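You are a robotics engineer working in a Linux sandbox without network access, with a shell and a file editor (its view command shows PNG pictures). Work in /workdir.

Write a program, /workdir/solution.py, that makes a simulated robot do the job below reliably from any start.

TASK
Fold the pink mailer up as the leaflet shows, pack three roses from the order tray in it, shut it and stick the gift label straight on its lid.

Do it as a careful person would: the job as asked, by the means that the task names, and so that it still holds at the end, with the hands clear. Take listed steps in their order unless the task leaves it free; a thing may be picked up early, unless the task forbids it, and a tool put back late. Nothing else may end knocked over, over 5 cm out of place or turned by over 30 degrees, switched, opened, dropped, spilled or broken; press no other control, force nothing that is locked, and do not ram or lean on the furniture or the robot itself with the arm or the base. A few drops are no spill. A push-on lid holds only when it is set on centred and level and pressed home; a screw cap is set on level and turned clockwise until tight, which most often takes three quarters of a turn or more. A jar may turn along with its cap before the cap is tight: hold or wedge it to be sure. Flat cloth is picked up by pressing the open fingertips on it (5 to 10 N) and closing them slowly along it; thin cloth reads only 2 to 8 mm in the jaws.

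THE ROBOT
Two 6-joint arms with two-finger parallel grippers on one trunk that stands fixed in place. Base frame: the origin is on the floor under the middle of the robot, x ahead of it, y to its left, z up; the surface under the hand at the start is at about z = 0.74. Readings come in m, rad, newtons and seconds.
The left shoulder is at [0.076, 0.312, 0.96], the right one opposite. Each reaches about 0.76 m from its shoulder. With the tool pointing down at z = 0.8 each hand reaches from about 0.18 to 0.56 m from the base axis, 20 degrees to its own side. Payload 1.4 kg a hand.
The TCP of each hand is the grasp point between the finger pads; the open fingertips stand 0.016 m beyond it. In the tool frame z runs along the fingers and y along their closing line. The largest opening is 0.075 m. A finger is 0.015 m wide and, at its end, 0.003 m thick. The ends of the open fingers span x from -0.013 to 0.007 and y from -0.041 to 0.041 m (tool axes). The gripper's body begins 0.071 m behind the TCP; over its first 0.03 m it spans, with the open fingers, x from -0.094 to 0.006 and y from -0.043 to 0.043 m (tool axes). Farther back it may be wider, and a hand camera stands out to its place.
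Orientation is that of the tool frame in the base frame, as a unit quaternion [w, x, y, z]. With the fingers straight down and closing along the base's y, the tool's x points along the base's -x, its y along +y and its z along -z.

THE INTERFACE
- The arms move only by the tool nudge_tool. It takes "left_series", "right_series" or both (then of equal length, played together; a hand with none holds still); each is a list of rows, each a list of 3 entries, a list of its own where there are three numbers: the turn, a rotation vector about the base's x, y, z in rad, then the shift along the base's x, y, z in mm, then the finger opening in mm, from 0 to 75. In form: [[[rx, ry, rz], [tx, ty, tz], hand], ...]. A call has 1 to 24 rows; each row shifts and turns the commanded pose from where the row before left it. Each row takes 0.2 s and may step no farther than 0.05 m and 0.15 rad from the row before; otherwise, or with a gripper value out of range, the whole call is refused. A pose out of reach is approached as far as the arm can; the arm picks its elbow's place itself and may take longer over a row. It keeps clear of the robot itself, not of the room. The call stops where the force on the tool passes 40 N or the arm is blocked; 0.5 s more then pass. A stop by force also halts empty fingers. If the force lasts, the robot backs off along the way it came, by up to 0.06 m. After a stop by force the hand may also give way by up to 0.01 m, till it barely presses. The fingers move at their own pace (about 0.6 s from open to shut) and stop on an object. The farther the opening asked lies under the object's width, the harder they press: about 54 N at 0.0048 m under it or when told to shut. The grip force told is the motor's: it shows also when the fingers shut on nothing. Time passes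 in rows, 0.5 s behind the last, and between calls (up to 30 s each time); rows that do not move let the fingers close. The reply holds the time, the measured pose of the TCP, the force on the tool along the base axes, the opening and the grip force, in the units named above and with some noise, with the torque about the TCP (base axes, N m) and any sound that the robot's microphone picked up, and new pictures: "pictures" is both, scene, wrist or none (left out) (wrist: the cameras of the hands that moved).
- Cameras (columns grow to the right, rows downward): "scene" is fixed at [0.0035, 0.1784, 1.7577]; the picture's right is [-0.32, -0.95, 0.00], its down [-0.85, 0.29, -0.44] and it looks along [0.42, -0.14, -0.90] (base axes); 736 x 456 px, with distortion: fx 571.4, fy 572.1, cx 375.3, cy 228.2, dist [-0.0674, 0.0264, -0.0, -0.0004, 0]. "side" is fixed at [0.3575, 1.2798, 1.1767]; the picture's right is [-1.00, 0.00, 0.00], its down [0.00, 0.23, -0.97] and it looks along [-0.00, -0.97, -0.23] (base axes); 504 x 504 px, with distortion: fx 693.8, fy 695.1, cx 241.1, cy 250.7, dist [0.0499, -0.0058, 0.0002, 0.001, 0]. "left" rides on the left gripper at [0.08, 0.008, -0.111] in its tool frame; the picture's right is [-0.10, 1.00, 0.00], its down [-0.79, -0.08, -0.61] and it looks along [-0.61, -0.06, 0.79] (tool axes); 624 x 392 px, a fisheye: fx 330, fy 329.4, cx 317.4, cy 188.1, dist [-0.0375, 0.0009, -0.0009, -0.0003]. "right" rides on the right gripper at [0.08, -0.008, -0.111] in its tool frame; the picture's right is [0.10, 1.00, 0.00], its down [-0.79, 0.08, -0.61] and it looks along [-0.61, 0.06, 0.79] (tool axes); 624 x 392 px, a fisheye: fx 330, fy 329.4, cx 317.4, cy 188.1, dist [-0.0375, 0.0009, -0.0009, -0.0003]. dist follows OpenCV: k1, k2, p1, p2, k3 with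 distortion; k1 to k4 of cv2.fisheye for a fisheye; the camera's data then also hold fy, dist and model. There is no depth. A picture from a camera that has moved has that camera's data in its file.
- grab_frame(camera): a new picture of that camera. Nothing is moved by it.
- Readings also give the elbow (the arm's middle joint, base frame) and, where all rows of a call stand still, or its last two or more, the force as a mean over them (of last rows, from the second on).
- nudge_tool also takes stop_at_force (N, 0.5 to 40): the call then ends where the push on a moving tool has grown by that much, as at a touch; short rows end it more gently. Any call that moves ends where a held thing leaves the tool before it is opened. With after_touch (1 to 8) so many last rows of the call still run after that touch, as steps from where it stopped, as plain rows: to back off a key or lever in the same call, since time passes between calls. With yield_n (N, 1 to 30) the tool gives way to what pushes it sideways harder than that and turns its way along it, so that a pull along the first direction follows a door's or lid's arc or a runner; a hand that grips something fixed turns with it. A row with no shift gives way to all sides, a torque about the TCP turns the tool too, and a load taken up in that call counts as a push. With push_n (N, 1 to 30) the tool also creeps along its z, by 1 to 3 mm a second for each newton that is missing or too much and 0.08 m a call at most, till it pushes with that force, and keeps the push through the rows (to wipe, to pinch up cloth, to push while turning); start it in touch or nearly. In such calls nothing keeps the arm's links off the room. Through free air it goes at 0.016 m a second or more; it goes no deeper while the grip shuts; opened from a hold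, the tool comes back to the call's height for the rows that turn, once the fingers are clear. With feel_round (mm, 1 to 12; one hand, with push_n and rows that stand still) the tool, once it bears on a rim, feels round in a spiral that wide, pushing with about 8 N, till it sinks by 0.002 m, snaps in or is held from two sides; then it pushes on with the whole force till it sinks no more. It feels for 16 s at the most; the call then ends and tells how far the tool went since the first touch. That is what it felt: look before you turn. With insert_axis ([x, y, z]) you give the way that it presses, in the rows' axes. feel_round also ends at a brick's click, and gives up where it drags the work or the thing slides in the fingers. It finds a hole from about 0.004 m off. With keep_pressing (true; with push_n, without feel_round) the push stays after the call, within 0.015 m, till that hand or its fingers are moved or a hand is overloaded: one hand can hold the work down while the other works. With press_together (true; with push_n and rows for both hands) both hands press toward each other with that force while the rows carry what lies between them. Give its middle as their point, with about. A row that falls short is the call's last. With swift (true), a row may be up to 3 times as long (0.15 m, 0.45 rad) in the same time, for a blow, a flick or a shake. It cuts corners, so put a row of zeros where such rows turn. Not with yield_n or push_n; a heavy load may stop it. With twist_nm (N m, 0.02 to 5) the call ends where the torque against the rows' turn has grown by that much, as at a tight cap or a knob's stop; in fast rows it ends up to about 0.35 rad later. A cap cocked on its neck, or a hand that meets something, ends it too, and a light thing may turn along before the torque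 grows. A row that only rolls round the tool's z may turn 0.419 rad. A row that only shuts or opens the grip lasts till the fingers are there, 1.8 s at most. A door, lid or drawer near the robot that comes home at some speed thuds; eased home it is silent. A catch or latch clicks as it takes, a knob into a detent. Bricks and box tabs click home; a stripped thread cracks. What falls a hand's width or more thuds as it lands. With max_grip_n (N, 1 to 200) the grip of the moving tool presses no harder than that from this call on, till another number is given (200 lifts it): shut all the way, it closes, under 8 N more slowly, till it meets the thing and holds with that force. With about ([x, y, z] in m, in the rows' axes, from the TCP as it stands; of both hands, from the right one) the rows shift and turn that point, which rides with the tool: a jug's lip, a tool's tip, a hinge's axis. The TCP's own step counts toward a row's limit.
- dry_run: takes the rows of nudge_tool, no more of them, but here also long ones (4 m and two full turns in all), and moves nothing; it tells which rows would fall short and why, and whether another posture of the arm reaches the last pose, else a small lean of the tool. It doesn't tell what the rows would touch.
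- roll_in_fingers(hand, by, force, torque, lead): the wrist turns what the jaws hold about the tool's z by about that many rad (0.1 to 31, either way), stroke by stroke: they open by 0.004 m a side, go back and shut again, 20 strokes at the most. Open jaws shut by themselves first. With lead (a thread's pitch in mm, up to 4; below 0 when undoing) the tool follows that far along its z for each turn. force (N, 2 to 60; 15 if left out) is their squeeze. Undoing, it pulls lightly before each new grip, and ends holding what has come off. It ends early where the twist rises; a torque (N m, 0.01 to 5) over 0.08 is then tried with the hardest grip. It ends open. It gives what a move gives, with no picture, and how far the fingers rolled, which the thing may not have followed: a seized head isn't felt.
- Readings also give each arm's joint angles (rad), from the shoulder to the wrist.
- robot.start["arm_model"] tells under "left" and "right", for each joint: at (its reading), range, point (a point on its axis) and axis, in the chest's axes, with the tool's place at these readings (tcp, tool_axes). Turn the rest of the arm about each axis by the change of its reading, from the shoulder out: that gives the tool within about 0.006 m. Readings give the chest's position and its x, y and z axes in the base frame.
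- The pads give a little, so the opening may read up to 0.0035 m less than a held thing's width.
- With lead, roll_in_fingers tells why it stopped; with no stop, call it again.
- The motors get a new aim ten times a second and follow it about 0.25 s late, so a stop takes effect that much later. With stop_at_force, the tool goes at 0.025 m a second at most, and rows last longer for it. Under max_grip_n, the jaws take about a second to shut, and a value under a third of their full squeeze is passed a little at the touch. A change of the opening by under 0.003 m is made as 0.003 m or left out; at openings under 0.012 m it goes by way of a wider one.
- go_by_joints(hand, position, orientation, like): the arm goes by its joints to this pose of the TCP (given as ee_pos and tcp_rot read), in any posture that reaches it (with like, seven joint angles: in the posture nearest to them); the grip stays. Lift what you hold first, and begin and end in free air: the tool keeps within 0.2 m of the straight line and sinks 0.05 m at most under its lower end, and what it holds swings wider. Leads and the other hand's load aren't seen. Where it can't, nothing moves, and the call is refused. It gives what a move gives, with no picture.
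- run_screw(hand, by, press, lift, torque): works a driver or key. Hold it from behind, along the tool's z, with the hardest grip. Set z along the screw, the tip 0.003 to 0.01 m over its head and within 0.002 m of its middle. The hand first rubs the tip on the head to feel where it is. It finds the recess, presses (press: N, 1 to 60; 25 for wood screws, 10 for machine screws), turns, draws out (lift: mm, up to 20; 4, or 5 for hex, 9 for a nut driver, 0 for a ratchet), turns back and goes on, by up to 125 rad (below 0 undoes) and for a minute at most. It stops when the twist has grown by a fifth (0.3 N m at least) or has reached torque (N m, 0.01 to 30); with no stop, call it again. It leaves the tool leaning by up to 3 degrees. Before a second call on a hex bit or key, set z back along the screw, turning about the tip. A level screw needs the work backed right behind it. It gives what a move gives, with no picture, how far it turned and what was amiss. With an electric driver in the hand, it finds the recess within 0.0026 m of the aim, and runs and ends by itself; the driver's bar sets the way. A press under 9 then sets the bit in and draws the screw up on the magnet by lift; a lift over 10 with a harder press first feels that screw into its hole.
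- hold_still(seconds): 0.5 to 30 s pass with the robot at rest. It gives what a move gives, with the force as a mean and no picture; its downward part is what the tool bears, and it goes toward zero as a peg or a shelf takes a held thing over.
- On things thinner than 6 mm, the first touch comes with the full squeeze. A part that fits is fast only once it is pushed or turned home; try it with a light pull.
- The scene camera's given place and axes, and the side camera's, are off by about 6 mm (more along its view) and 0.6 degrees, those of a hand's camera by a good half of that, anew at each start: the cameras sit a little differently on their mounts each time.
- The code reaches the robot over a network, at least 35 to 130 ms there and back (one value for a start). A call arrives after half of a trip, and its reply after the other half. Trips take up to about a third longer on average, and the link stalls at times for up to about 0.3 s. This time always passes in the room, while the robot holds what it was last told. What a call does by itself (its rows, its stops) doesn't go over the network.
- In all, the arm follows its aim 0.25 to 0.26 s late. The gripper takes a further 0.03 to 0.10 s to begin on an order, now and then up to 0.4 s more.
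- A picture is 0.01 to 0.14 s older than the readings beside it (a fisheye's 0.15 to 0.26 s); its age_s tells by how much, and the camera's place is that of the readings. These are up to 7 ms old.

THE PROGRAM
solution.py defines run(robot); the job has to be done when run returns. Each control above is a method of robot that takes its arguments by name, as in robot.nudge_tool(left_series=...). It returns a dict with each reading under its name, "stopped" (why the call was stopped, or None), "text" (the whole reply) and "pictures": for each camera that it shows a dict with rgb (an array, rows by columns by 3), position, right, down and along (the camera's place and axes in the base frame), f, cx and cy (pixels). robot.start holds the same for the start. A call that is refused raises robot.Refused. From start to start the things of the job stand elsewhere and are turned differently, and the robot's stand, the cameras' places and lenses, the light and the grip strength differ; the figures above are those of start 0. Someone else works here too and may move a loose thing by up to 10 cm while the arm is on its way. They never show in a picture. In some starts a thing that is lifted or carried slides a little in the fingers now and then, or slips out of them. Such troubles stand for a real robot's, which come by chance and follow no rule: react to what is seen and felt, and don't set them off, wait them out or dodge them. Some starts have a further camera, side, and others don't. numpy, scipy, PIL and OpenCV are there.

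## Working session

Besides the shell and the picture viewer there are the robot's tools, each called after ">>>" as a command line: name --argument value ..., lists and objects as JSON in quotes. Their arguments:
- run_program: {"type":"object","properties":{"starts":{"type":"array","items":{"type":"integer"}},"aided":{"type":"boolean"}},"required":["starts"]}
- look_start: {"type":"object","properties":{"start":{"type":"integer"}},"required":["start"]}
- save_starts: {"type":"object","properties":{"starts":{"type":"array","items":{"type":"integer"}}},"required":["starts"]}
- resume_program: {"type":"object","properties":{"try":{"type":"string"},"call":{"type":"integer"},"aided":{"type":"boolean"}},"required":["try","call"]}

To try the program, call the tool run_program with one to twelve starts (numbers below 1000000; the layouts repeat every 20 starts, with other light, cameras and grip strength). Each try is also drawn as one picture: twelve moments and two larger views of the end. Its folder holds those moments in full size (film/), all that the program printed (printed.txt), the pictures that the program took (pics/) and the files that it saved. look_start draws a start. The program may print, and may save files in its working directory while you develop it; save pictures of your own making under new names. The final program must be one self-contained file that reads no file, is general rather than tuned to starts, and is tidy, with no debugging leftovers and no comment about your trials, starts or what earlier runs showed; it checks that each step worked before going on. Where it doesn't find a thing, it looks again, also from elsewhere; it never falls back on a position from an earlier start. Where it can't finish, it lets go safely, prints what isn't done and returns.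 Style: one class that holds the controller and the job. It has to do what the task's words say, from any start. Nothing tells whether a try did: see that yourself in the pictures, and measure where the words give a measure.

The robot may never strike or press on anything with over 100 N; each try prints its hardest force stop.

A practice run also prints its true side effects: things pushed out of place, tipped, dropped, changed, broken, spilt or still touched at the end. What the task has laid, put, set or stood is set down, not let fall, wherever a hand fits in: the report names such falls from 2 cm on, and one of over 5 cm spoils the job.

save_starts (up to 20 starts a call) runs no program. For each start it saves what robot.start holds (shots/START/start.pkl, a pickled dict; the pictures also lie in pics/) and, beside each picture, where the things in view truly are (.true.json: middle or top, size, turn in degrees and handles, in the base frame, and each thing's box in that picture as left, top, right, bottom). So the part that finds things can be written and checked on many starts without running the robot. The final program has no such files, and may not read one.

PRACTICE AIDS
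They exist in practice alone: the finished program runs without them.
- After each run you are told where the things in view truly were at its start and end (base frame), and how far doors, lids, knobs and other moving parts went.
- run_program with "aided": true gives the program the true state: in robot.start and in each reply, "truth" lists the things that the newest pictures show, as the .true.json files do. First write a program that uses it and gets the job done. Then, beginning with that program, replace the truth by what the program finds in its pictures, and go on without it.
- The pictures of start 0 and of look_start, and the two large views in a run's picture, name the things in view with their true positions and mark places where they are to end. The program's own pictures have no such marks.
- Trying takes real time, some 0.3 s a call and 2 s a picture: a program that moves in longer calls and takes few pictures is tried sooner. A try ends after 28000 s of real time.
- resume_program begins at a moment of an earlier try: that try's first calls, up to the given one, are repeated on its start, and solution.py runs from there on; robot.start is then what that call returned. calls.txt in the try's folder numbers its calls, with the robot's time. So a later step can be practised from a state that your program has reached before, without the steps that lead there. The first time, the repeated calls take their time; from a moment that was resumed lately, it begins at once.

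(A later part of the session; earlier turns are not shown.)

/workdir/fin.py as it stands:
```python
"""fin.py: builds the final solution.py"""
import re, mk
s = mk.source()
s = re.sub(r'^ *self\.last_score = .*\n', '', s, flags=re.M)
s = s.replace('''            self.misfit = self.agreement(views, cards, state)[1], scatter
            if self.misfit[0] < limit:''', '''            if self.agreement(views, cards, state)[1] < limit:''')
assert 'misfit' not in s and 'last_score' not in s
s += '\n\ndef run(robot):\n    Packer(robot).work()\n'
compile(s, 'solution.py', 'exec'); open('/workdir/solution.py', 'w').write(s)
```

```bash
cd /workdir; python3 fin.py; for s in 103 67 75 87; do echo == $s; sed -n '/===== fold_mailer/,$p' runs/100_start$s/log.txt | grep -E "SHOVE|^place|EXC|^stop|tight|!!|LOOK|grip" | cut -c1-130; done
```

```text
== 103
place [364,-89,-1] [388,-84,28] [1856,17]
350 LOOK make_room  => ok 0.02/0 [-2,-1,0]
357 LOOK place_for_roses  => ok 0.01/0 [-1,-1,0]
381 LOOK pack_rose  => ok 0.01/0 [-1,-1,0]
384 grip l [-22,85,37] d=[0,0,-1] F=[0,1,2] g=9.0 box=[0,-1,0] liw=99 lwt=82
SHOVE [-21,-16,17]
396 LOOK pack_rose  => ok 0.01/0 [-1,1,0]
399 grip r [-20,-85,40] d=[2,0,2] F=[-2,1,2] g=8.6 riw=100
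406 LOOK pack_rose  => ok 0.02/0 [-2,0,-1]
place [379,-114,42] [373,-102,28] [4639,8]
416 LOOK make_room  => ok 0.03/0 [-4,0,-1]
423 LOOK place_for_roses  => ok 0.01/0 [-2,-1,0]
448 LOOK pack_rose  => ok 0.01/0 [-2,0,0]
451 grip l [-19,85,41] d=[3,0,3] F=[0,-5,-1] g=9.0 liw=98
SHOVE [-37,-4,-23]
463 LOOK pack_rose  => ok 0.01/0 [-2,0,0]
466 grip r [-19,-85,38] d=[3,0,0] F=[-1,-1,2] g=8.6 box=[-1,1,-1] riw=100 tilt=1
473 LOOK pack_rose  => ok 0.03/0 [-5,-1,0]
place [354,-90,5] [350,-93,26] [1971,11]
483 LOOK make_room  => ok 0.02/0 [-4,1,-1]
490 LOOK place_for_roses  => ok 0.01/0 [-1,-1,0]
515 LOOK pack_rose  => ok 0.01/0 [-2,-1,0]
519 grip r [-19,-84,38] d=[3,1,0] F=[-4,0,2] g=8.6 box=[-1,1,-1] riw=100 rwt=81
526 LOOK shut_mailer box=[-1,2,0] => ok 0.02/0 [-3,1,0]
stop
== 67
place [413,-134,-16] [388,-97,25] [3770,25]
369 LOOK make_room box=[0,-1,1] => ok 0.01/0 [-1,-1,0]
376 LOOK place_for_roses  => ok 0.01/0 [0,-1,0]
401 LOOK pack_rose  => ok 0.01/0 [-1,0,0]
404 grip l [-22,86,37] d=[0,1,-1] F=[-2,1,2] g=9.5 box=[0,2,0] liw=98
SHOVE [-23,-11,16]
416 LOOK pack_rose  => ok 0.01/0 [-2,1,0]
419 grip r [-20,-84,39] d=[2,1,1] F=[-4,0,1] g=8.8 box=[-2,0,1] riw=100
426 LOOK pack_rose  => ok 0.03/0 [-3,1,0]
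place [380,-118,40] [375,-104,28] [3042,8]
436 LOOK make_room  => ok 0.02/0 [-2,1,0]
443 LOOK place_for_roses  => ok 0.01/0 [-1,0,0]
468 LOOK pack_rose  => ok 0.01/0 [-1,0,0]
471 grip l [-20,83,43] d=[2,-2,5] F=[0,-4,0] g=9.5 liw=99 lwt=81 tilt=1
SHOVE [-37,-25,-20]
483 LOOK pack_rose  => ok 0.01/0 [-2,0,1]
486 grip r [-21,-84,39] d=[1,1,1] F=[-2,0,3] g=8.8 box=[-2,1,1] riw=100 rwt=81
493 LOOK pack_rose  => ok 0.02/0 [-1,2,0]
place [347,-139,8] [356,-116,26] [1813,12]
503 LOOK make_room  => ok 0.02/0 [-1,1,0]
510 LOOK place_for_roses  => ok 0.01/0 [-1,0,0]
535 LOOK pack_rose  => ok 0.01/0 [-1,0,0]
539 grip r [-21,-85,39] d=[1,0,1] F=[-5,0,2] g=8.8 fw=90 l=0 riw=100
546 LOOK shut_mailer  => ok 0.02/0 [-2,1,0]
stop
== 75
place [365,29,-3] [387,18,37] [3449,22]
350 LOOK make_room  => ok 0.02/0 [-2,-1,0]
357 LOOK place_for_roses  => ok 0.02/0 [-2,1,0]
381 LOOK pack_rose  => ok 0.02/0 [-2,1,0]
384 grip l [-20,88,38] d=[2,3,0] F=[-1,0,2] g=9.0 box=[-2,3,0] liw=99 lwt=82 riw=99
SHOVE [-44,-20,19]
396 LOOK pack_rose  => ok 0.02/0 [-1,0,0]
399 grip r [-19,-85,38] d=[3,0,0] F=[-4,0,1] g=8.5 box=[0,1,0] riw=101
406 LOOK pack_rose box=[0,0,0] => ok 0.02/0 [-2,2,0]
place [359,-23,46] None [0,0]
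413 LOOK place_for_roses  => ok 0.02/0 [-2,1,0]
439 LOOK pack_rose  => ok 0.02/0 [-2,1,0]
443 grip l [-20,86,37] d=[2,1,-1] F=[0,4,1] g=11.5 box=[-2,0,0] liw=98 tilt=1
SHOVE [-42,-11,-25]
455 LOOK pack_rose  => ok 0.02/0 [-2,0,1]
459 grip r [-20,-84,38] d=[2,1,0] F=[-3,-2,2] g=8.5 box=[-2,2,0]
466 LOOK pack_rose  => ok 0.02/0 [-4,1,0]
place [339,-25,18] [342,-27,29] [1045,6]
476 LOOK make_room box=[-2,1,0] => ok 0.02/0 [-2,2,0]
483 LOOK place_for_roses  => ok 0.02/0 [-2,1,0]
508 LOOK pack_rose  => ok 0.02/0 [-2,0,0]
512 grip r [-20,-84,38] d=[2,1,0] F=[-3,1,2] g=8.8 riw=100
519 LOOK shut_mailer  => ok 0.02/0 [-3,1,0]
stop
== 87
place [393,-146,-11] [386,-99,28] [3438,25]
358 LOOK make_room  => ok 0.02/0 [-1,-1,0]
365 LOOK place_for_roses  => ok 0.02/0 [-2,1,0]
391 LOOK pack_rose  => ok 0.03/0 [-2,1,0]
   !! 393 ["left hand out of reach, approached as far as the arm can: row 2 (row 2: the arm would meet the robot's body; short by 
   !! 394 ["left hand out of reach, approached as far as the arm can: row 1 (row 1: the arm would meet the robot's body; short by 
396 grip l [-21,86,34] d=[1,1,-4] F=[-1,1,2] g=9.2 liw=99
SHOVE [-28,-3,16]
   !! 400 ["left hand out of reach, approached as far as the arm can: row 6 (row 6: the arm would meet the robot's body; short by 
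   !! 401 ["left hand out of reach, approached as far as the arm can: row 1 (row 1: the arm would meet the robot's body; short by 
   !! 402 ["left hand out of reach, approached as far as the arm can: row 1 (row 1: the arm would meet the robot's body; short by 
   !! 403 ["left hand out of reach, approached as far as the arm can: row 1 (row 1: the arm would meet the robot's body; short by 
   !! 404 ["left hand out of reach, approached as far as the arm can: row 1 (row 1: the arm would meet the robot's body; short by 
   !! 405 ["left hand out of reach, approached as far as the arm can: row 1 (row 1: the arm would meet the robot's body; short by 
   !! 406 ["left hand out of reach, approached as far as the arm can: row 1 (row 1: the arm would meet the robot's body; short by 
414 LOOK pack_rose  => ok 0.03/0 [-1,2,0]
417 grip r [-23,-84,39] d=[-1,1,1] F=[-4,1,2] g=8.6 box=[-2,0,0]
424 LOOK pack_rose  => ok 0.03/0 [-2,3,0]
place [406,-108,41] [384,-97,29] [3095,10]
434 LOOK make_room riw=101 => ok 0.03/0 [-3,2,0]
441 LOOK place_for_roses  => ok 0.02/0 l=3 [-2,0,0]
467 LOOK pack_rose  => ok 0.02/0 l=3 [-2,1,0]
   !! 469 ["left hand out of reach, approached as far as the arm can: row 3 (row 3: the arm would meet the robot's body; short by 
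471 grip l [-18,85,38] d=[4,0,0] F=[-1,-2,1] g=9.0 box=[-3,1,0] liw=98
SHOVE [-42,-8,-23]
483 LOOK pack_rose  => ok 0.02/0 [-3,0,0]
486 grip r [-21,-84,40] d=[1,1,2] F=[-4,-1,1] g=8.7 box=[-2,3,0] riw=101
493 LOOK pack_rose box=[-3,3,0] => ok 0.03/0 [-4,0,0]
place [361,-89,6] [354,-93,27] [1840,11]
503 LOOK make_room  => ok 0.03/0 [-2,2,0]
510 LOOK place_for_roses  => ok 0.03/0 [-1,1,0]
534 LOOK pack_rose  => ok 0.02/0 [-2,1,0]
538 grip r [-20,-85,41] d=[2,0,3] F=[-4,-1,2] g=8.7 box=[-3,0,0] riw=101
545 LOOK shut_mailer  => ok 0.03/0 [-3,2,0]
stop
```

```bash
cd /workdir; python3 fin.py; cp solution.py old/final_v2.py; diff old/final_v1.py solution.py; python3 -m pyflakes solution.py 2>&1 | head; awk '{ if (length>135) print NR": "length }' solution.py; grep -n -E "open\(|pickle|truth|print\(" solution.py
```

```text
133c133
<         self.scene_camera = self.label = self.front_limit = None
---
>         self.scene_camera = self.label = self.front_limit = self.packing_place = None
1334a1335,1344
>     def rose_grasp(self, number, lean, rise=2):
>         """How awkward this rose is to take past the other things and the open lid, and the Ways to it and up again."""
>         panels, grasps = [self.panel_block(panel) for panel in OUTLINE], []
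>         for spin in sorted(range(-150, 151, 10), key=abs):
>             down = self.on_rose(self.roses[number], spin, lean, 64, rise, 12)
>             path = [self.eased(self.drawn(down, 45), 25), down, self.eased(down, 80, 15)]
>             room = min(self.off_blocks(self.balls_at(LEFT, way), panels) for way in path)
>             grasps.append((self.awkward(LEFT, path, 'tray', f'rose {number}') + max(30 - room, 0) ** 2, path))
>         return min(grasps, key=lambda grasp: grasp[0])
> 
1386a1397,1400
>     def distance_to(self, place):
>         """How far (m) the mailer's rim is from where it would be at this origin and yaw."""
>         return np.linalg.norm(place[0] - self.origin) + 0.15 * abs(place[1] - self.yaw)
> 
1390c1404
<             if not place or np.linalg.norm(place[0] - self.origin) + 0.15 * abs(place[1] - self.yaw) < 0.02:
---
>             if not place or self.distance_to(place) < 0.02:
1557,1558c1571,1572
<     def seek_roses(self, attempt):
<         """Finds the roses that are not packed, from afar; the farthest is listed first, and is then seen from close by."""
---
>     def seek_roses(self, lean, attempt):
>         """Finds the roses that are not packed; the farthest that is easy to take is listed first, and seen from close by."""
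1564c1578,1581
<         self.note_roses(sorted(places, key=lambda place: -np.linalg.norm(place - self.shoulder(LEFT))))
---
>         self.note_roses(places)
>         ranks = [self.rose_grasp(number, lean)[0] - 1500 * np.linalg.norm(place - self.shoulder(LEFT))
>                  for number, place in enumerate(places)]
>         self.note_roses([places[number] for number in np.argsort(ranks)])
1572,1577c1589,1592
<         self.until(lambda: self.roses, self.seek_roses, 'no rose is found', 4)
<         place, rise = self.roses[0], max(2 - 4 * attempt, -8)
<         down = min((self.on_rose(place, spin, lean, 64, rise, 12) for spin in sorted(range(-150, 151, 10), key=abs)),
<                    key=lambda way: self.awkward(LEFT, [way, self.eased(way, 80)], 'tray', 'rose 0'))
<         self.travel(LEFT, self.eased(self.drawn(down, 45), 25))
<         if self.from_above([self.hand_view(LEFT)], 0.035, place, (0.012, 0.012), 0.002)[1]['red'].mean() < 0.5:
---
>         self.until(lambda: self.roses, lambda search: self.seek_roses(lean, search), 'no rose is found', 4)
>         near, down, up = self.rose_grasp(0, lean, max(2 - 4 * attempt, -8))[1]
>         self.travel(LEFT, near)
>         if self.from_above([self.hand_view(LEFT)], 0.035, self.roses[0], (0.012, 0.012), 0.002)[1]['red'].mean() < 0.5:
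1584c1599
<         self.go(LEFT, self.eased(down._replace(gap=0 if held else 64), 80, 15))
---
>         self.go(LEFT, up._replace(gap=0) if held else up)
1600a1616,1623
>     def place_for_roses(self, holder):
>         """The hand that holds the mailer slides it to where the roses can be set in, and lets go."""
>         paths = {LEFT: [self.path_set_rose(slot) for slot in SLOTS], RIGHT: [self.path_take_side_wall(RIGHT)]}
>         self.make_room(holder, *paths[-holder], own=paths[holder])
>         self.release(holder, 28, 70)
>         self.look(holder)
>         self.packing_place = self.origin, self.yaw
> 
1602a1626,1630
>         if self.distance_to(self.packing_place) > 0.035:
>             holder = min(NAME, key=lambda side: self.awkward(side, self.path_take_side_wall(side)))
>             self.take_side_wall(holder)
>             self.look(-holder)
>             self.place_for_roses(holder)
1614,1621d1641
<     def press_lid_home(self, push):
<         """The shut fingers press on the lid's front edge; tells whether it goes right down."""
<         path = self.path_press(RIGHT, (-36, 8, 59), (-90, 0, 30), push)
<         self.go(RIGHT, self.eased(path[0], 18, 20), *path, hold=5)
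<         down = self.tip(RIGHT)[2] < 68
<         self.release(RIGHT, draw=70)
<         return down
< 
1623,1625c1643
<         self.make_room(LEFT, self.path_take_side_wall(RIGHT), own=map(self.path_set_rose, SLOTS))
<         self.release(LEFT, 28, 70)
<         self.look(LEFT)
---
>         self.place_for_roses(LEFT)
1662a1681,1688
> 
>     def press_lid_home(self, push):
>         """The shut fingers press on the lid's front edge; tells whether it goes right down."""
>         path = self.path_press(RIGHT, (-36, 8, 59), (-90, 0, 30), push)
>         self.go(RIGHT, self.eased(path[0], 18, 20), *path, hold=5)
>         down = self.tip(RIGHT)[2] < 68
>         self.release(RIGHT, draw=70)
>         return down
python3.13: No module named pyflakes
1326: 136
1577: 136
1808:            print(f'Not done: {", ".join(steps)}. Reason: {trouble}.')
1813:                print(f'Not done: take the {NAME[side]} hand clear. Reason: {trouble}.')
```

>>> run_program --starts '[111,112,113,114,115,117,118,119,120,122,123,127]'

```text
start 111: the program ran to its end; ended at 1363 s after 694 calls; force stops 0; side effects: none; picture: runs/101_start111/film.png
truly, at the start (base frame, m): pink mailer middle [0.418, 0.038, 0.741], turned -71.0 degrees; rose middle [0.551, 0.377, 0.769], turned -11.0 degrees; pink mailer inside top [0.421, 0.039, 0.743], turned -71.0 degrees; rose middle [0.483, 0.411, 0.769], turned 59.0 degrees; rose middle [0.606, 0.43, 0.769], turned -81.0 degrees; gift label middle [0.516, -0.229, 0.815], turned -112.0 degrees; label feeder middle [0.558, -0.246, 0.777], turned -112.0 degrees; pink mailer right front ear middle [0.375, -0.091, 0.741], turned to -0.0 degrees (shut 90.0, open 0.0); pink mailer right inner wall middle [0.475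, -0.133, 0.741], turned to -0.0 degrees (shut 90.0, open 0.0); pink mailer right wall top middle [0.465, -0.103, 0.741], turned to -0.0 degrees (shut 90.0, open 0.0); pink mailer right outer wall middle [0.455, -0.073, 0.741], turned to 0.0 degrees (shut 90.0, open 0.0); pink mailer left inner wall middle [0.36, 0.209, 0.741], turned to -0.0 degrees (shut 90.0, open 0.0); order tray middle [0.548, 0.398, 0.746], turned 99.0 degrees
truly, at the end (base frame, m): pink mailer middle [0.379, 0.021, 0.741], turned -82.0 degrees; rose middle [0.406, 0.028, 0.768], turned -131.0 degrees; pink mailer inside top [0.383, 0.022, 0.743], turned -82.0 degrees; rose middle [0.382, -0.015, 0.768], turned -102.0 degrees; rose middle [0.372, 0.065, 0.768], turned -25.0 degrees; gift label middle [0.376, 0.008, 0.798], turned -83.0 degrees; order tray middle [0.548, 0.398, 0.746], turned 99.0 degrees; pink mailer left wall top middle [0.368, 0.106, 0.799], turned to 81.7 degrees (shut 90.0, open 0.0); pink mailer left front ear middle [0.338, 0.102, 0.769], turned to 89.5 degrees (shut 90.0, open 0.0); pink mailer left outer wall middle [0.368, 0.109, 0.77], turned to 89.6 degrees (shut 90.0, open 0.0); label feeder middle [0.558, -0.246, 0.777], turned -112.0 degrees; pink mailer left inner wall middle [0.369, 0.102, 0.771], turned to 97.5 degrees (shut 90.0, open 0.0); pink mailer left back ear middle [0.398, 0.11, 0.768], turned to 89.5 degrees (shut 90.0, open 0.0); pink mailer left lid wing middle [0.37, 0.096, 0.775], turned to 95.6 degrees (shut 90.0, open 0.0)
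truly, parts that move: pink mailer right front ear turns from 90 (shut) to 0 (open) degrees: -0 at the start, -0 to 167.1 on the way, 89.5 at the end; pink mailer right inner wall turns from 90 (shut) to 0 (open) degrees: -0 at the start, -0 to 107.1 on the way, 98.9 at the end; pink mailer right wall top turns from 90 (shut) to 0 (open) degrees: -0 at the start, -0 to 98.4 on the way, 80.3 at the end; pink mailer right outer wall turns from 90 (shut) to 0 (open) degrees: 0 at the start, -0.1 to 90.3 on the way, 89.6 at the end; pink mailer left inner wall turns from 90 (shut) to 0 (open) degrees: -0 at the start, -0 to 111 on the way, 97.5 at the end; pink mailer left wall top turns from 90 (shut) to 0 (open) degrees: -0 at the start, -0 to 98.2 on the way, 81.7 at the end; pink mailer left outer wall turns from 90 (shut) to 0 (open) degrees: 0 at the start, 0 to 90.4 on the way, 89.6 at the end; pink mailer left front ear turns from 90 (shut) to 0 (open) degrees: -0 at the start, -0 to 171 on the way, 89.5 at the end

start 112: the program ran to its end; ended at 1387 s after 672 calls; force stops 0; side effects: none; picture: runs/101_start112/film.png
truly, at the start (base frame, m): pink mailer middle [0.456, 0.0, 0.741], turned -122.0 degrees; rose middle [0.553, 0.367, 0.769], turned 53.0 degrees; pink mailer inside top [0.459, -0.002, 0.743], turned -122.0 degrees; rose middle [0.652, 0.292, 0.769], turned -167.0 degrees; rose middle [0.629, 0.365, 0.769], turned 123.0 degrees; gift label middle [0.543, -0.332, 0.815], turned -106.0 degrees; pink mailer right inner wall middle [0.361, -0.153, 0.741], turned to -0.0 degrees (shut 90.0, open 0.0); label feeder middle [0.587, -0.344, 0.777], turned -106.0 degrees; pink mailer right wall top middle [0.377,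 -0.126, 0.741], turned to -0.0 degrees (shut 90.0, open 0.0); pink mailer right back ear middle [0.467, -0.135, 0.741], turned to 0.0 degrees (shut 90.0, open 0.0); pink mailer right outer wall middle [0.394, -0.099, 0.741], turned to 0.0 degrees (shut 90.0, open 0.0); pink mailer right lid wing middle [0.544, -0.169, 0.741], turned to 0.0 degrees (shut 90.0, open 0.0); pink mailer right front ear middle [0.33, -0.049, 0.741], turned to -0.0 degrees (shut 90.0, open 0.0)
truly, at the end (base frame, m): pink mailer middle [0.422, 0.034, 0.741], turned -85.0 degrees; rose middle [0.449, 0.038, 0.768], turned 152.0 degrees; pink mailer inside top [0.426, 0.035, 0.743], turned -85.0 degrees; rose middle [0.431, -0.01, 0.768], turned 23.0 degrees; rose middle [0.41, 0.075, 0.768], turned -29.0 degrees; gift label middle [0.422, 0.014, 0.798], turned -87.0 degrees; label feeder middle [0.587, -0.344, 0.777], turned -106.0 degrees; pink mailer left wall top middle [0.415, 0.119, 0.799], turned to 80.5 degrees (shut 90.0, open 0.0); pink mailer left front ear middle [0.384, 0.116, 0.769], turned to 89.5 degrees (shut 90.0, open 0.0); pink mailer left outer wall middle [0.414, 0.122, 0.77], turned to 89.6 degrees (shut 90.0, open 0.0); pink mailer left inner wall middle [0.415, 0.115, 0.772], turned to 98.7 degrees (shut 90.0, open 0.0); order tray middle [0.615, 0.347, 0.746], turned -127.0 degrees
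truly, parts that move: pink mailer right inner wall turns from 90 (shut) to 0 (open) degrees: -0 at the start, -0 to 106.3 on the way, 97.9 at the end; pink mailer right wall top turns from 90 (shut) to 0 (open) degrees: -0 at the start, -0 to 98.3 on the way, 81.3 at the end; pink mailer right back ear turns from 90 (shut) to 0 (open) degrees: 0 at the start, -66.2 to 142.6 on the way, 89.5 at the end; pink mailer right outer wall turns from 90 (shut) to 0 (open) degrees: 0 at the start, -0.1 to 90.4 on the way, 89.6 at the end; pink mailer right lid wing turns from 90 (shut) to 0 (open) degrees: 0 at the start, -0.5 to 172 on the way, 97.3 at the end; pink mailer right front ear turns from 90 (shut) to 0 (open) degrees: -0 at the start, -0 to 167.6 on the way, 89.5 at the end; pink mailer left front ear turns from 90 (shut) to 0 (open) degrees: -0 at the start, -0.4 to 167.3 on the way, 89.5 at the end; pink mailer left wall top turns from 90 (shut) to 0 (open) degrees: -0 at the start, -0 to 98.2 on the way, 80.5 at the end

start 113: the program ran to its end; ended at 1336 s after 670 calls; force stops 0; side effects: none; picture: runs/101_start113/film.png
truly, at the start (base frame, m): pink mailer middle [0.475, -0.11, 0.741], turned -105.0 degrees; rose middle [0.462, 0.287, 0.769], turned -73.0 degrees; pink mailer inside top [0.479, -0.111, 0.743], turned -105.0 degrees; rose middle [0.46, 0.363, 0.769], turned -3.0 degrees; rose middle [0.535, 0.263, 0.769], turned -143.0 degrees; gift label middle [0.571, -0.368, 0.815], turned -110.0 degrees; pink mailer front wall middle [0.396, -0.088, 0.741], turned to -0.0 degrees (shut 90.0, open 0.0); pink mailer right front ear middle [0.368, -0.193, 0.741], turned to -0.0 degrees (shut 90.0, open 0.0); pink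 mailer left front ear middle [0.425, 0.016, 0.741], turned to -0.0 degrees (shut 90.0, open 0.0); pink mailer right outer wall middle [0.444, -0.223, 0.741], turned to 0.0 degrees (shut 90.0, open 0.0); pink mailer right wall top middle [0.436, -0.254, 0.741], turned to -0.0 degrees (shut 90.0, open 0.0); pink mailer right inner wall middle [0.428, -0.284, 0.741], turned to -0.0 degrees (shut 90.0, open 0.0); pink mailer left outer wall middle [0.506, 0.003, 0.741], turned to 0.0 degrees (shut 90.0, open 0.0); pink mailer back wall middle [0.555, -0.132, 0.741], turned to -0.0 degrees (shut 90.0, open 0.0); pink mailer left wall top middle [0.514, 0.034, 0.741], turned to -0.0 degrees (shut 90.0, open 0.0); pink mailer right back ear middle [0.525, -0.236, 0.741], turned to 0.0 degrees (shut 90.0, open 0.0)
truly, at the end (base frame, m): pink mailer middle [0.423, -0.04, 0.741], turned -92.0 degrees; rose middle [0.447, -0.038, 0.768], turned -131.0 degrees; pink mailer inside top [0.427, -0.04, 0.743], turned -92.0 degrees; rose middle [0.419, -0.08, 0.768], turned -30.0 degrees; rose middle [0.417, 0.007, 0.768], turned -164.0 degrees; gift label middle [0.413, -0.056, 0.798], turned -92.0 degrees; order tray middle [0.481, 0.312, 0.746], turned 39.0 degrees; label feeder middle [0.614, -0.383, 0.777], turned -110.0 degrees; pink mailer right wall top middle [0.419, -0.125, 0.799], turned to 81.1 degrees (shut 90.0, open 0.0); pink mailer right front ear middle [0.388, -0.124, 0.769], turned to 89.5 degrees (shut 90.0, open 0.0); pink mailer right outer wall middle [0.419, -0.128, 0.77], turned to 89.6 degrees (shut 90.0, open 0.0)
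truly, parts that move: pink mailer front wall turns from 90 (shut) to 0 (open) degrees: -0 at the start, -0.9 to 91.2 on the way, 89.4 at the end; pink mailer right front ear turns from 90 (shut) to 0 (open) degrees: -0 at the start, -0 to 167.5 on the way, 89.5 at the end; pink mailer left front ear turns from 90 (shut) to 0 (open) degrees: -0 at the start, -0 to 166.5 on the way, 89.5 at the end; pink mailer right outer wall turns from 90 (shut) to 0 (open) degrees: 0 at the start, -0.1 to 90.3 on the way, 89.6 at the end; pink mailer right wall top turns from 90 (shut) to 0 (open) degrees: -0 at the start, -0 to 98.8 on the way, 81.1 at the end; pink mailer right inner wall turns from 90 (shut) to 0 (open) degrees: -0 at the start, -0 to 109.7 on the way, 98.1 at the end; pink mailer left outer wall turns from 90 (shut) to 0 (open) degrees: 0 at the start, -1.3 to 90.4 on the way, 89.6 at the end; pink mailer back wall turns from 90 (shut) to 0 (open) degrees: -0 at the start, -0 to 160.1 on the way, 91 at the end

start 114: the program ran to its end; ended at 1313 s after 677 calls; force stops 0; side effects: none; picture: runs/101_start114/film.png
truly, at the start (base frame, m): pink mailer middle [0.304, -0.122, 0.741], turned -99.0 degrees; rose middle [0.54, 0.246, 0.769], turned -96.0 degrees; pink mailer inside top [0.308, -0.122, 0.743], turned -99.0 degrees; rose middle [0.416, 0.259, 0.769], turned 44.0 degrees; rose middle [0.473, 0.209, 0.769], turned -26.0 degrees; gift label middle [0.388, -0.384, 0.815], turned -88.0 degrees; pink mailer back wall middle [0.386, -0.134, 0.741], turned to -0.0 degrees (shut 90.0, open 0.0); pink mailer front wall middle [0.223, -0.109, 0.741], turned to -0.0 degrees (shut 90.0, open 0.0); pink mailer right outer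 wall middle [0.286, -0.237, 0.741], turned to 0.0 degrees (shut 90.0, open 0.0); pink mailer right back ear middle [0.368, -0.241, 0.741], turned to 0.0 degrees (shut 90.0, open 0.0); pink mailer right front ear middle [0.207, -0.217, 0.741], turned to -0.0 degrees (shut 90.0, open 0.0); pink mailer right wall top middle [0.282, -0.269, 0.741], turned to -0.0 degrees (shut 90.0, open 0.0); pink mailer left outer wall middle [0.322, -0.006, 0.741], turned to 0.0 degrees (shut 90.0, open 0.0); pink mailer left back ear middle [0.401, -0.026, 0.741], turned to 0.0 degrees (shut 90.0, open 0.0); pink mailer left front ear middle [0.24, -0.002, 0.741], turned to -0.0 degrees (shut 90.0, open 0.0); pink mailer right inner wall middle [0.277, -0.3, 0.741], turned to -0.0 degrees (shut 90.0, open 0.0)
truly, at the end (base frame, m): pink mailer middle [0.397, 0.014, 0.741], turned -92.0 degrees; rose middle [0.423, 0.016, 0.768], turned -126.0 degrees; pink mailer inside top [0.401, 0.014, 0.743], turned -92.0 degrees; rose middle [0.396, -0.026, 0.768], turned -106.0 degrees; rose middle [0.395, 0.06, 0.768], turned -50.0 degrees; gift label middle [0.399, -0.004, 0.798], turned -93.0 degrees; label feeder middle [0.433, -0.382, 0.777], turned -88.0 degrees; order tray middle [0.477, 0.236, 0.746], turned 83.0 degrees; pink mailer left wall top middle [0.4, 0.1, 0.799], turned to 82.2 degrees (shut 90.0, open 0.0)
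truly, parts that move: pink mailer back wall turns from 90 (shut) to 0 (open) degrees: -0 at the start, -0 to 161.9 on the way, 91 at the end; pink mailer front wall turns from 90 (shut) to 0 (open) degrees: -0 at the start, -0.2 to 90.2 on the way, 89.4 at the end; pink mailer right outer wall turns from 90 (shut) to 0 (open) degrees: 0 at the start, -0.1 to 90.4 on the way, 89.6 at the end; pink mailer right back ear turns from 90 (shut) to 0 (open) degrees: 0 at the start, -76.6 to 143.3 on the way, 89.5 at the end; pink mailer right front ear turns from 90 (shut) to 0 (open) degrees: -0 at the start, -0 to 167.2 on the way, 89.5 at the end; pink mailer right wall top turns from 90 (shut) to 0 (open) degrees: -0 at the start, -0 to 98.3 on the way, 80.3 at the end; pink mailer left outer wall turns from 90 (shut) to 0 (open) degrees: 0 at the start, -0.6 to 90.4 on the way, 89.6 at the end; pink mailer left back ear turns from 90 (shut) to 0 (open) degrees: 0 at the start, -76.9 to 143.8 on the way, 89.5 at the end

start 115: the program ran to its end; ended at 1461 s after 743 calls; force stops 0; side effects: none; picture: runs/101_start115/film.png
truly, at the start (base frame, m): pink mailer middle [0.312, -0.086, 0.741], turned -92.0 degrees; rose middle [0.402, 0.22, 0.769], turned 173.0 degrees; pink mailer inside top [0.316, -0.086, 0.743], turned -92.0 degrees; rose middle [0.405, 0.296, 0.769], turned 103.0 degrees; rose middle [0.334, 0.324, 0.769], turned 33.0 degrees; gift label middle [0.405, -0.322, 0.815], turned -101.0 degrees; pink mailer front wall middle [0.229, -0.084, 0.741], turned to -0.0 degrees (shut 90.0, open 0.0); pink mailer left front ear middle [0.234, 0.025, 0.741], turned to -0.0 degrees (shut 90.0, open 0.0); pink mailer left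 outer wall middle [0.315, 0.031, 0.741], turned to 0.0 degrees (shut 90.0, open 0.0); pink mailer back wall middle [0.394, -0.089, 0.741], turned to -0.0 degrees (shut 90.0, open 0.0); pink mailer right front ear middle [0.227, -0.192, 0.741], turned to -0.0 degrees (shut 90.0, open 0.0); pink mailer left wall top middle [0.316, 0.063, 0.741], turned to -0.0 degrees (shut 90.0, open 0.0); pink mailer right outer wall middle [0.308, -0.203, 0.741], turned to 0.0 degrees (shut 90.0, open 0.0); pink mailer left back ear middle [0.396, 0.02, 0.741], turned to 0.0 degrees (shut 90.0, open 0.0); pink mailer left inner wall middle [0.317, 0.094, 0.741], turned to -0.0 degrees (shut 90.0, open 0.0); pink mailer right wall top middle [0.307, -0.235, 0.741], turned to -0.0 degrees (shut 90.0, open 0.0)
truly, at the end (base frame, m): pink mailer middle [0.42, 0.005, 0.741], turned -81.0 degrees; rose middle [0.443, 0.015, 0.768], turned -90.0 degrees; pink mailer inside top [0.424, 0.006, 0.743], turned -81.0 degrees; rose middle [0.424, -0.029, 0.768], turned 23.0 degrees; rose middle [0.409, 0.048, 0.768], turned -8.0 degrees; gift label middle [0.429, -0.011, 0.798], turned -83.0 degrees; label feeder middle [0.449, -0.33, 0.777], turned -101.0 degrees; order tray middle [0.387, 0.284, 0.746], turned -147.0 degrees
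truly, parts that move: pink mailer front wall turns from 90 (shut) to 0 (open) degrees: -0 at the start, -0 to 90.1 on the way, 89.3 at the end; pink mailer left front ear turns from 90 (shut) to 0 (open) degrees: -0 at the start, -1.7 to 166.6 on the way, 89.5 at the end; pink mailer left outer wall turns from 90 (shut) to 0 (open) degrees: 0 at the start, -1.2 to 90.4 on the way, 89.6 at the end; pink mailer back wall turns from 90 (shut) to 0 (open) degrees: -0 at the start, -0 to 161.7 on the way, 91.1 at the end; pink mailer right front ear turns from 90 (shut) to 0 (open) degrees: -0 at the start, -0 to 172 on the way, 89.5 at the end; pink mailer left wall top turns from 90 (shut) to 0 (open) degrees: -0 at the start, -0 to 90.8 on the way, 79.8 at the end; pink mailer right outer wall turns from 90 (shut) to 0 (open) degrees: 0 at the start, 0 to 90.4 on the way, 89.7 at the end; pink mailer left back ear turns from 90 (shut) to 0 (open) degrees: 0 at the start, -76.1 to 143.8 on the way, 89.5 at the end

start 117: the program ran to its end; ended at 1278 s after 640 calls; force stops 0; side effects: none; picture: runs/101_start117/film.png
truly, at the start (base frame, m): pink mailer middle [0.417, 0.001, 0.741], turned -61.0 degrees; rose middle [0.578, 0.388, 0.769], turned 84.0 degrees; pink mailer inside top [0.421, 0.003, 0.743], turned -61.0 degrees; rose middle [0.521, 0.438, 0.769], turned 14.0 degrees; rose middle [0.55, 0.317, 0.769], turned 154.0 degrees; gift label middle [0.474, -0.327, 0.815], turned -88.0 degrees; pink mailer front wall middle [0.346, -0.04, 0.741], turned to -0.0 degrees (shut 90.0, open 0.0); pink mailer right front ear middle [0.4, -0.134, 0.741], turned to -0.0 degrees (shut 90.0, open 0.0); pink mailer left front ear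 middle [0.293, 0.055, 0.741], turned to -0.0 degrees (shut 90.0, open 0.0); pink mailer right outer wall middle [0.475, -0.101, 0.741], turned to 0.0 degrees (shut 90.0, open 0.0); pink mailer right wall top middle [0.49, -0.129, 0.741], turned to -0.0 degrees (shut 90.0, open 0.0); pink mailer left outer wall middle [0.36, 0.103, 0.741], turned to 0.0 degrees (shut 90.0, open 0.0); pink mailer right inner wall middle [0.506, -0.156, 0.741], turned to -0.0 degrees (shut 90.0, open 0.0); pink mailer back wall middle [0.489, 0.041, 0.741], turned to -0.0 degrees (shut 90.0, open 0.0); pink mailer left wall top middle [0.344, 0.13, 0.741], turned to -0.0 degrees (shut 90.0, open 0.0); pink mailer right back ear middle [0.541, -0.054, 0.741], turned to 0.0 degrees (shut 90.0, open 0.0)
truly, at the end (base frame, m): pink mailer middle [0.388, 0.018, 0.741], turned -85.0 degrees; rose middle [0.409, 0.025, 0.768], turned 144.0 degrees; pink mailer inside top [0.392, 0.018, 0.743], turned -85.0 degrees; rose middle [0.391, -0.023, 0.768], turned 62.0 degrees; rose middle [0.375, 0.062, 0.768], turned -69.0 degrees; gift label middle [0.381, -0.001, 0.798], turned -85.0 degrees; label feeder middle [0.52, -0.326, 0.777], turned -88.0 degrees; order tray middle [0.557, 0.383, 0.746], turned -166.0 degrees; pink mailer left wall top middle [0.381, 0.103, 0.799], turned to 80.9 degrees (shut 90.0, open 0.0); pink mailer left front ear middle [0.35, 0.1, 0.769], turned to 89.5 degrees (shut 90.0, open 0.0); pink mailer left outer wall middle [0.381, 0.106, 0.77], turned to 89.6 degrees (shut 90.0, open 0.0); pink mailer left inner wall middle [0.381, 0.099, 0.772], turned to 98.2 degrees (shut 90.0, open 0.0)
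truly, parts that move: pink mailer front wall turns from 90 (shut) to 0 (open) degrees: -0 at the start, -0 to 89.7 on the way, 89.4 at the end; pink mailer right front ear turns from 90 (shut) to 0 (open) degrees: -0 at the start, -0 to 167.7 on the way, 89.5 at the end; pink mailer left front ear turns from 90 (shut) to 0 (open) degrees: -0 at the start, -0.6 to 172 on the way, 89.5 at the end; pink mailer right outer wall turns from 90 (shut) to 0 (open) degrees: 0 at the start, -0.3 to 90.4 on the way, 89.6 at the end; pink mailer right wall top turns from 90 (shut) to 0 (open) degrees: -0 at the start, -0 to 98.2 on the way, 80.3 at the end; pink mailer left outer wall turns from 90 (shut) to 0 (open) degrees: 0 at the start, 0 to 90.4 on the way, 89.6 at the end; pink mailer right inner wall turns from 90 (shut) to 0 (open) degrees: -0 at the start, -0 to 110 on the way, 98.9 at the end; pink mailer back wall turns from 90 (shut) to 0 (open) degrees: -0 at the start, -0 to 161.9 on the way, 91 at the end

start 118: the program ran to its end; ended at 1304 s after 663 calls; force stops 1, the hardest at 40 N; side effects: none; picture: runs/101_start118/film.png
truly, at the start (base frame, m): pink mailer middle [0.405, -0.107, 0.741], turned -96.0 degrees; rose middle [0.407, 0.222, 0.769], turned 110.0 degrees; pink mailer inside top [0.409, -0.107, 0.743], turned -96.0 degrees; rose middle [0.451, 0.285, 0.769], turned 180.0 degrees; rose middle [0.524, 0.264, 0.769], turned -110.0 degrees; gift label middle [0.505, -0.383, 0.815], turned -83.0 degrees; pink mailer front wall middle [0.323, -0.098, 0.741], turned to -0.0 degrees (shut 90.0, open 0.0); pink mailer left front ear middle [0.335, 0.01, 0.741], turned to -0.0 degrees (shut 90.0, open 0.0);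 pink mailer right front ear middle [0.312, -0.206, 0.741], turned to -0.0 degrees (shut 90.0, open 0.0); pink mailer left outer wall middle [0.417, 0.01, 0.741], turned to 0.0 degrees (shut 90.0, open 0.0); pink mailer right outer wall middle [0.392, -0.223, 0.741], turned to 0.0 degrees (shut 90.0, open 0.0); pink mailer left wall top middle [0.42, 0.041, 0.741], turned to -0.0 degrees (shut 90.0, open 0.0); pink mailer back wall middle [0.487, -0.116, 0.741], turned to -0.0 degrees (shut 90.0, open 0.0); pink mailer right wall top middle [0.389, -0.255, 0.741], turned to -0.0 degrees (shut 90.0, open 0.0); pink mailer left inner wall middle [0.424, 0.072, 0.741], turned to -0.0 degrees (shut 90.0, open 0.0); pink mailer left back ear middle [0.497, -0.007, 0.741], turned to 0.0 degrees (shut 90.0, open 0.0)
truly, at the end (base frame, m): pink mailer middle [0.417, -0.018, 0.741], turned -92.0 degrees; rose middle [0.44, -0.013, 0.768], turned -105.0 degrees; pink mailer inside top [0.421, -0.018, 0.743], turned -92.0 degrees; rose middle [0.415, -0.061, 0.768], turned 49.0 degrees; rose middle [0.416, 0.025, 0.768], turned 17.0 degrees; gift label middle [0.412, -0.034, 0.798], turned -92.0 degrees; label feeder middle [0.55, -0.377, 0.777], turned -83.0 degrees; order tray middle [0.458, 0.264, 0.746], turned -70.0 degrees; pink mailer right wall top middle [0.413, -0.103, 0.799], turned to 80.8 degrees (shut 90.0, open 0.0)
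truly, parts that move: pink mailer front wall turns from 90 (shut) to 0 (open) degrees: -0 at the start, -0 to 90.1 on the way, 89.4 at the end; pink mailer left front ear turns from 90 (shut) to 0 (open) degrees: -0 at the start, -0 to 167 on the way, 89.5 at the end; pink mailer right front ear turns from 90 (shut) to 0 (open) degrees: -0 at the start, -0 to 167.7 on the way, 89.5 at the end; pink mailer left outer wall turns from 90 (shut) to 0 (open) degrees: 0 at the start, -0.3 to 90.4 on the way, 89.6 at the end; pink mailer right outer wall turns from 90 (shut) to 0 (open) degrees: 0 at the start, -0.2 to 90.4 on the way, 89.6 at the end; pink mailer left wall top turns from 90 (shut) to 0 (open) degrees: -0 at the start, -0 to 95.2 on the way, 82 at the end; pink mailer back wall turns from 90 (shut) to 0 (open) degrees: -0 at the start, -0 to 160.3 on the way, 91.1 at the end; pink mailer right wall top turns from 90 (shut) to 0 (open) degrees: -0 at the start, -0 to 98.4 on the way, 80.8 at the end

start 119: the program ran to its end; ended at 1349 s after 689 calls; force stops 0; side effects: none; picture: runs/101_start119/film.png
truly, at the start (base frame, m): pink mailer middle [0.29, -0.017, 0.741], turned -62.0 degrees; rose middle [0.492, 0.405, 0.769], turned -31.0 degrees; pink mailer inside top [0.293, -0.016, 0.743], turned -62.0 degrees; rose middle [0.51, 0.282, 0.769], turned -171.0 degrees; rose middle [0.458, 0.337, 0.769], turned -101.0 degrees; gift label middle [0.402, -0.279, 0.815], turned -98.0 degrees; pink mailer front wall middle [0.217, -0.056, 0.741], turned to -0.0 degrees (shut 90.0, open 0.0); pink mailer right front ear middle [0.269, -0.151, 0.741], turned to -0.0 degrees (shut 90.0, open 0.0); pink mailer right outer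 wall middle [0.345, -0.121, 0.741], turned to 0.0 degrees (shut 90.0, open 0.0); pink mailer right wall top middle [0.36, -0.149, 0.741], turned to -0.0 degrees (shut 90.0, open 0.0); pink mailer back wall middle [0.363, 0.021, 0.741], turned to -0.0 degrees (shut 90.0, open 0.0); pink mailer right back ear middle [0.412, -0.075, 0.741], turned to 0.0 degrees (shut 90.0, open 0.0); pink mailer right inner wall middle [0.375, -0.176, 0.741], turned to -0.0 degrees (shut 90.0, open 0.0); pink mailer left front ear middle [0.167, 0.04, 0.741], turned to -0.0 degrees (shut 90.0, open 0.0); pink mailer left outer wall middle [0.235, 0.086, 0.741], turned to 0.0 degrees (shut 90.0, open 0.0); pink mailer left wall top middle [0.22, 0.114, 0.741], turned to -0.0 degrees (shut 90.0, open 0.0)
truly, at the end (base frame, m): pink mailer middle [0.446, 0.069, 0.741], turned -96.0 degrees; rose middle [0.476, 0.069, 0.768], turned -120.0 degrees; pink mailer inside top [0.45, 0.069, 0.743], turned -96.0 degrees; rose middle [0.45, 0.028, 0.768], turned -179.0 degrees; rose middle [0.439, 0.11, 0.768], turned 169.0 degrees; gift label middle [0.434, 0.057, 0.797], turned -98.0 degrees; label feeder middle [0.447, -0.285, 0.777], turned -98.0 degrees; order tray middle [0.479, 0.34, 0.746], turned 9.0 degrees; pink mailer left front ear middle [0.426, 0.157, 0.769], turned to 89.5 degrees (shut 90.0, open 0.0); pink mailer left wall top middle [0.456, 0.154, 0.799], turned to 82.8 degrees (shut 90.0, open 0.0); pink mailer left outer wall middle [0.456, 0.157, 0.77], turned to 89.6 degrees (shut 90.0, open 0.0); pink mailer left inner wall middle [0.456, 0.15, 0.771], turned to 96.4 degrees (shut 90.0, open 0.0); pink mailer left lid wing middle [0.456, 0.144, 0.776], turned to 96.0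 degrees (shut 90.0, open 0.0); pink mailer left back ear middle [0.486, 0.15, 0.768], turned to 89.5 degrees (shut 90.0, open 0.0)
truly, parts that move: pink mailer front wall turns from 90 (shut) to 0 (open) degrees: -0 at the start, -0.6 to 89.7 on the way, 89.4 at the end; pink mailer right front ear turns from 90 (shut) to 0 (open) degrees: -0 at the start, -0 to 168.2 on the way, 89.6 at the end; pink mailer right outer wall turns from 90 (shut) to 0 (open) degrees: 0 at the start, -0.1 to 90.4 on the way, 89.6 at the end; pink mailer right wall top turns from 90 (shut) to 0 (open) degrees: -0 at the start, -0 to 98.2 on the way, 80.7 at the end; pink mailer back wall turns from 90 (shut) to 0 (open) degrees: -0 at the start, -0 to 161.6 on the way, 91.1 at the end; pink mailer right back ear turns from 90 (shut) to 0 (open) degrees: 0 at the start, -75.7 to 143.1 on the way, 89.5 at the end; pink mailer right inner wall turns from 90 (shut) to 0 (open) degrees: -0 at the start, -0 to 106.9 on the way, 98.5 at the end; pink mailer left front ear turns from 90 (shut) to 0 (open) degrees: -0 at the start, -0 to 167.7 on the way, 89.5 at the end

start 120: the program ran to its end; ended at 1447 s after 708 calls; force stops 0; side effects: none; picture: runs/101_start120/film.png
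truly, at the start (base frame, m): pink mailer middle [0.305, -0.104, 0.741], turned -70.0 degrees; rose middle [0.549, 0.339, 0.769], turned -79.0 degrees; pink mailer inside top [0.308, -0.103, 0.743], turned -70.0 degrees; rose middle [0.47, 0.244, 0.769], turned 141.0 degrees; rose middle [0.476, 0.319, 0.769], turned -149.0 degrees; gift label middle [0.432, -0.34, 0.815], turned -123.0 degrees; pink mailer front wall middle [0.227, -0.132, 0.741], turned to -0.0 degrees (shut 90.0, open 0.0); pink mailer right outer wall middle [0.344, -0.214, 0.741], turned to 0.0 degrees (shut 90.0, open 0.0); pink mailer back wall middle [0.382, -0.076, 0.741], turned to -0.0 degrees (shut 90.0, open 0.0); pink mailer right front ear middle [0.265, -0.234, 0.741], turned to -0.0 degrees (shut 90.0, open 0.0); pink mailer right wall top middle [0.355, -0.244, 0.741], turned to -0.0 degrees (shut 90.0, open 0.0); pink mailer right back ear middle [0.418, -0.179, 0.741], turned to 0.0 degrees (shut 90.0, open 0.0); pink mailer left outer wall middle [0.265, 0.006, 0.741], turned to 0.0 degrees (shut 90.0, open 0.0); pink mailer right inner wall middle [0.365, -0.274, 0.741], turned to -0.0 degrees (shut 90.0, open 0.0); pink mailer left front ear middle [0.192, -0.029, 0.741], turned to -0.0 degrees (shut 90.0, open 0.0); pink mailer left back ear middle [0.344, 0.026, 0.741], turned to 0.0 degrees (shut 90.0, open 0.0)
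truly, at the end (base frame, m): pink mailer middle [0.383, 0.001, 0.741], turned -87.0 degrees; rose middle [0.412, 0.007, 0.768], turned 127.0 degrees; pink mailer inside top [0.387, 0.001, 0.743], turned -87.0 degrees; rose middle [0.385, -0.037, 0.768], turned -174.0 degrees; rose middle [0.376, 0.048, 0.768], turned 52.0 degrees; gift label middle [0.385, -0.017, 0.798], turned -88.0 degrees; label feeder middle [0.47, -0.364, 0.777], turned -123.0 degrees; order tray middle [0.493, 0.305, 0.746], turned -39.0 degrees
truly, parts that move: pink mailer front wall turns from 90 (shut) to 0 (open) degrees: -0 at the start, -1.3 to 89.7 on the way, 89.4 at the end; pink mailer right outer wall turns from 90 (shut) to 0 (open) degrees: 0 at the start, -0.1 to 90.4 on the way, 89.6 at the end; pink mailer back wall turns from 90 (shut) to 0 (open) degrees: -0 at the start, -0 to 161.6 on the way, 91 at the end; pink mailer right front ear turns from 90 (shut) to 0 (open) degrees: -0 at the start, -0 to 168.2 on the way, 89.5 at the end; pink mailer right wall top turns from 90 (shut) to 0 (open) degrees: -0 at the start, -0 to 98.3 on the way, 80.6 at the end; pink mailer right back ear turns from 90 (shut) to 0 (open) degrees: 0 at the start, -75.5 to 145.6 on the way, 89.5 at the end; pink mailer left outer wall turns from 90 (shut) to 0 (open) degrees: 0 at the start, 0 to 90.4 on the way, 89.6 at the end; pink mailer right inner wall turns from 90 (shut) to 0 (open) degrees: -0 at the start, -0 to 111.4 on the way, 98.6 at the end

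start 122: the program ran to its end; ended at 1393 s after 712 calls; force stops 0; side effects: none; picture: runs/101_start122/film.png
truly, at the start (base frame, m): pink mailer middle [0.458, -0.218, 0.741], turned -107.0 degrees; rose middle [0.418, 0.192, 0.769], turned 40.0 degrees; pink mailer inside top [0.462, -0.22, 0.743], turned -107.0 degrees; rose middle [0.472, 0.139, 0.769], turned -30.0 degrees; rose middle [0.541, 0.172, 0.769], turned -100.0 degrees; gift label middle [0.563, -0.477, 0.815], turned -81.0 degrees; pink mailer right inner wall middle [0.405, -0.391, 0.741], turned to -0.0 degrees (shut 90.0, open 0.0); pink mailer right wall top middle [0.415, -0.361, 0.741], turned to -0.0 degrees (shut 90.0, open 0.0); pink mailer right outer wall middle [0.424, -0.33, 0.741], turned to 0.0 degrees (shut 90.0, open 0.0); pink mailer right front ear middle [0.349, -0.299, 0.741], turned to -0.0 degrees (shut 90.0, open 0.0); pink mailer right back ear middle [0.504, -0.346, 0.741], turned to 0.0 degrees (shut 90.0, open 0.0); order tray middle [0.476, 0.16, 0.746], turned 80.0 degrees; label feeder middle [0.608, -0.47, 0.777], turned -81.0 degrees; pink mailer right lid wing middle [0.586, -0.36, 0.741], turned to 0.0 degrees (shut 90.0, open 0.0); pink mailer front wall middle [0.379, -0.195, 0.741], turned to -0.0 degrees (shut 90.0, open 0.0)
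truly, at the end (base frame, m): pink mailer middle [0.425, -0.055, 0.741], turned -76.0 degrees; rose middle [0.449, -0.051, 0.768], turned -98.0 degrees; pink mailer inside top [0.429, -0.054, 0.743], turned -76.0 degrees; rose middle [0.436, -0.097, 0.768], turned -90.0 degrees; rose middle [0.403, -0.024, 0.768], turned -30.0 degrees; gift label middle [0.423, -0.073, 0.798], turned -76.0 degrees; label feeder middle [0.608, -0.47, 0.777], turned -81.0 degrees; pink mailer right front ear middle [0.416, -0.145, 0.769], turned to 89.5 degrees (shut 90.0, open 0.0); pink mailer right wall top middle [0.446, -0.137, 0.799], turned to 79.9 degrees (shut 90.0, open 0.0); pink mailer right outer wall middle [0.447, -0.14, 0.77], turned to 89.6 degrees (shut 90.0, open 0.0); order tray middle [0.479, 0.17, 0.746], turned 81.0 degrees; pink mailer right inner wall middle [0.445, -0.134, 0.772], turned to 99.3 degrees (shut 90.0, open 0.0); pink mailer right lid wing middle [0.444, -0.127, 0.776], turned to 96.9 degrees (shut 90.0, open 0.0)
truly, parts that move: pink mailer right inner wall turns from 90 (shut) to 0 (open) degrees: -0 at the start, -0 to 109.8 on the way, 99.3 at the end; pink mailer right wall top turns from 90 (shut) to 0 (open) degrees: -0 at the start, -0 to 98.9 on the way, 79.9 at the end; pink mailer right outer wall turns from 90 (shut) to 0 (open) degrees: 0 at the start, -0.1 to 90.4 on the way, 89.6 at the end; pink mailer right front ear turns from 90 (shut) to 0 (open) degrees: -0 at the start, -0 to 167.2 on the way, 89.5 at the end; pink mailer right back ear turns from 90 (shut) to 0 (open) degrees: 0 at the start, -77 to 144.1 on the way, 89.5 at the end; pink mailer right lid wing turns from 90 (shut) to 0 (open) degrees: 0 at the start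, -3.1 to 172 on the way, 96.9 at the end; pink mailer front wall turns from 90 (shut) to 0 (open) degrees: -0 at the start, -0.3 to 91.3 on the way, 89.4 at the end; pink mailer back wall turns from 90 (shut) to 0 (open) degrees: -0 at the start, -0 to 162.1 on the way, 91 at the end

start 123: the program ran to its end; ended at 1386 s after 701 calls; force stops 0; side effects: none; picture: runs/101_start123/film.png
truly, at the start (base frame, m): pink mailer middle [0.298, -0.082, 0.741], turned -71.0 degrees; rose middle [0.484, 0.173, 0.769], turned 171.0 degrees; pink mailer inside top [0.302, -0.081, 0.743], turned -71.0 degrees; rose middle [0.49, 0.249, 0.769], turned 101.0 degrees; rose middle [0.42, 0.279, 0.769], turned 31.0 degrees; gift label middle [0.41, -0.498, 0.815], turned -81.0 degrees; pink mailer right outer wall middle [0.335, -0.193, 0.741], turned to 0.0 degrees (shut 90.0, open 0.0); pink mailer front wall middle [0.22, -0.109, 0.741], turned to -0.0 degrees (shut 90.0, open 0.0); pink mailer back wall middle [0.377, -0.056, 0.741], turned to -0.0 degrees (shut 90.0, open 0.0); pink mailer right front ear middle [0.256, -0.211, 0.741], turned to -0.0 degrees (shut 90.0, open 0.0); pink mailer right wall top middle [0.345, -0.224, 0.741], turned to -0.0 degrees (shut 90.0, open 0.0); pink mailer right back ear middle [0.41, -0.16, 0.741], turned to 0.0 degrees (shut 90.0, open 0.0); pink mailer right inner wall middle [0.355, -0.253, 0.741], turned to -0.0 degrees (shut 90.0, open 0.0); pink mailer left outer wall middle [0.261, 0.029, 0.741], turned to 0.0 degrees (shut 90.0, open 0.0); pink mailer left front ear middle [0.187, -0.005, 0.741], turned to -0.0 degrees (shut 90.0, open 0.0); pink mailer lid middle [0.453, -0.031, 0.741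], turned to -0.0 degrees (shut 90.0, open 0.0)
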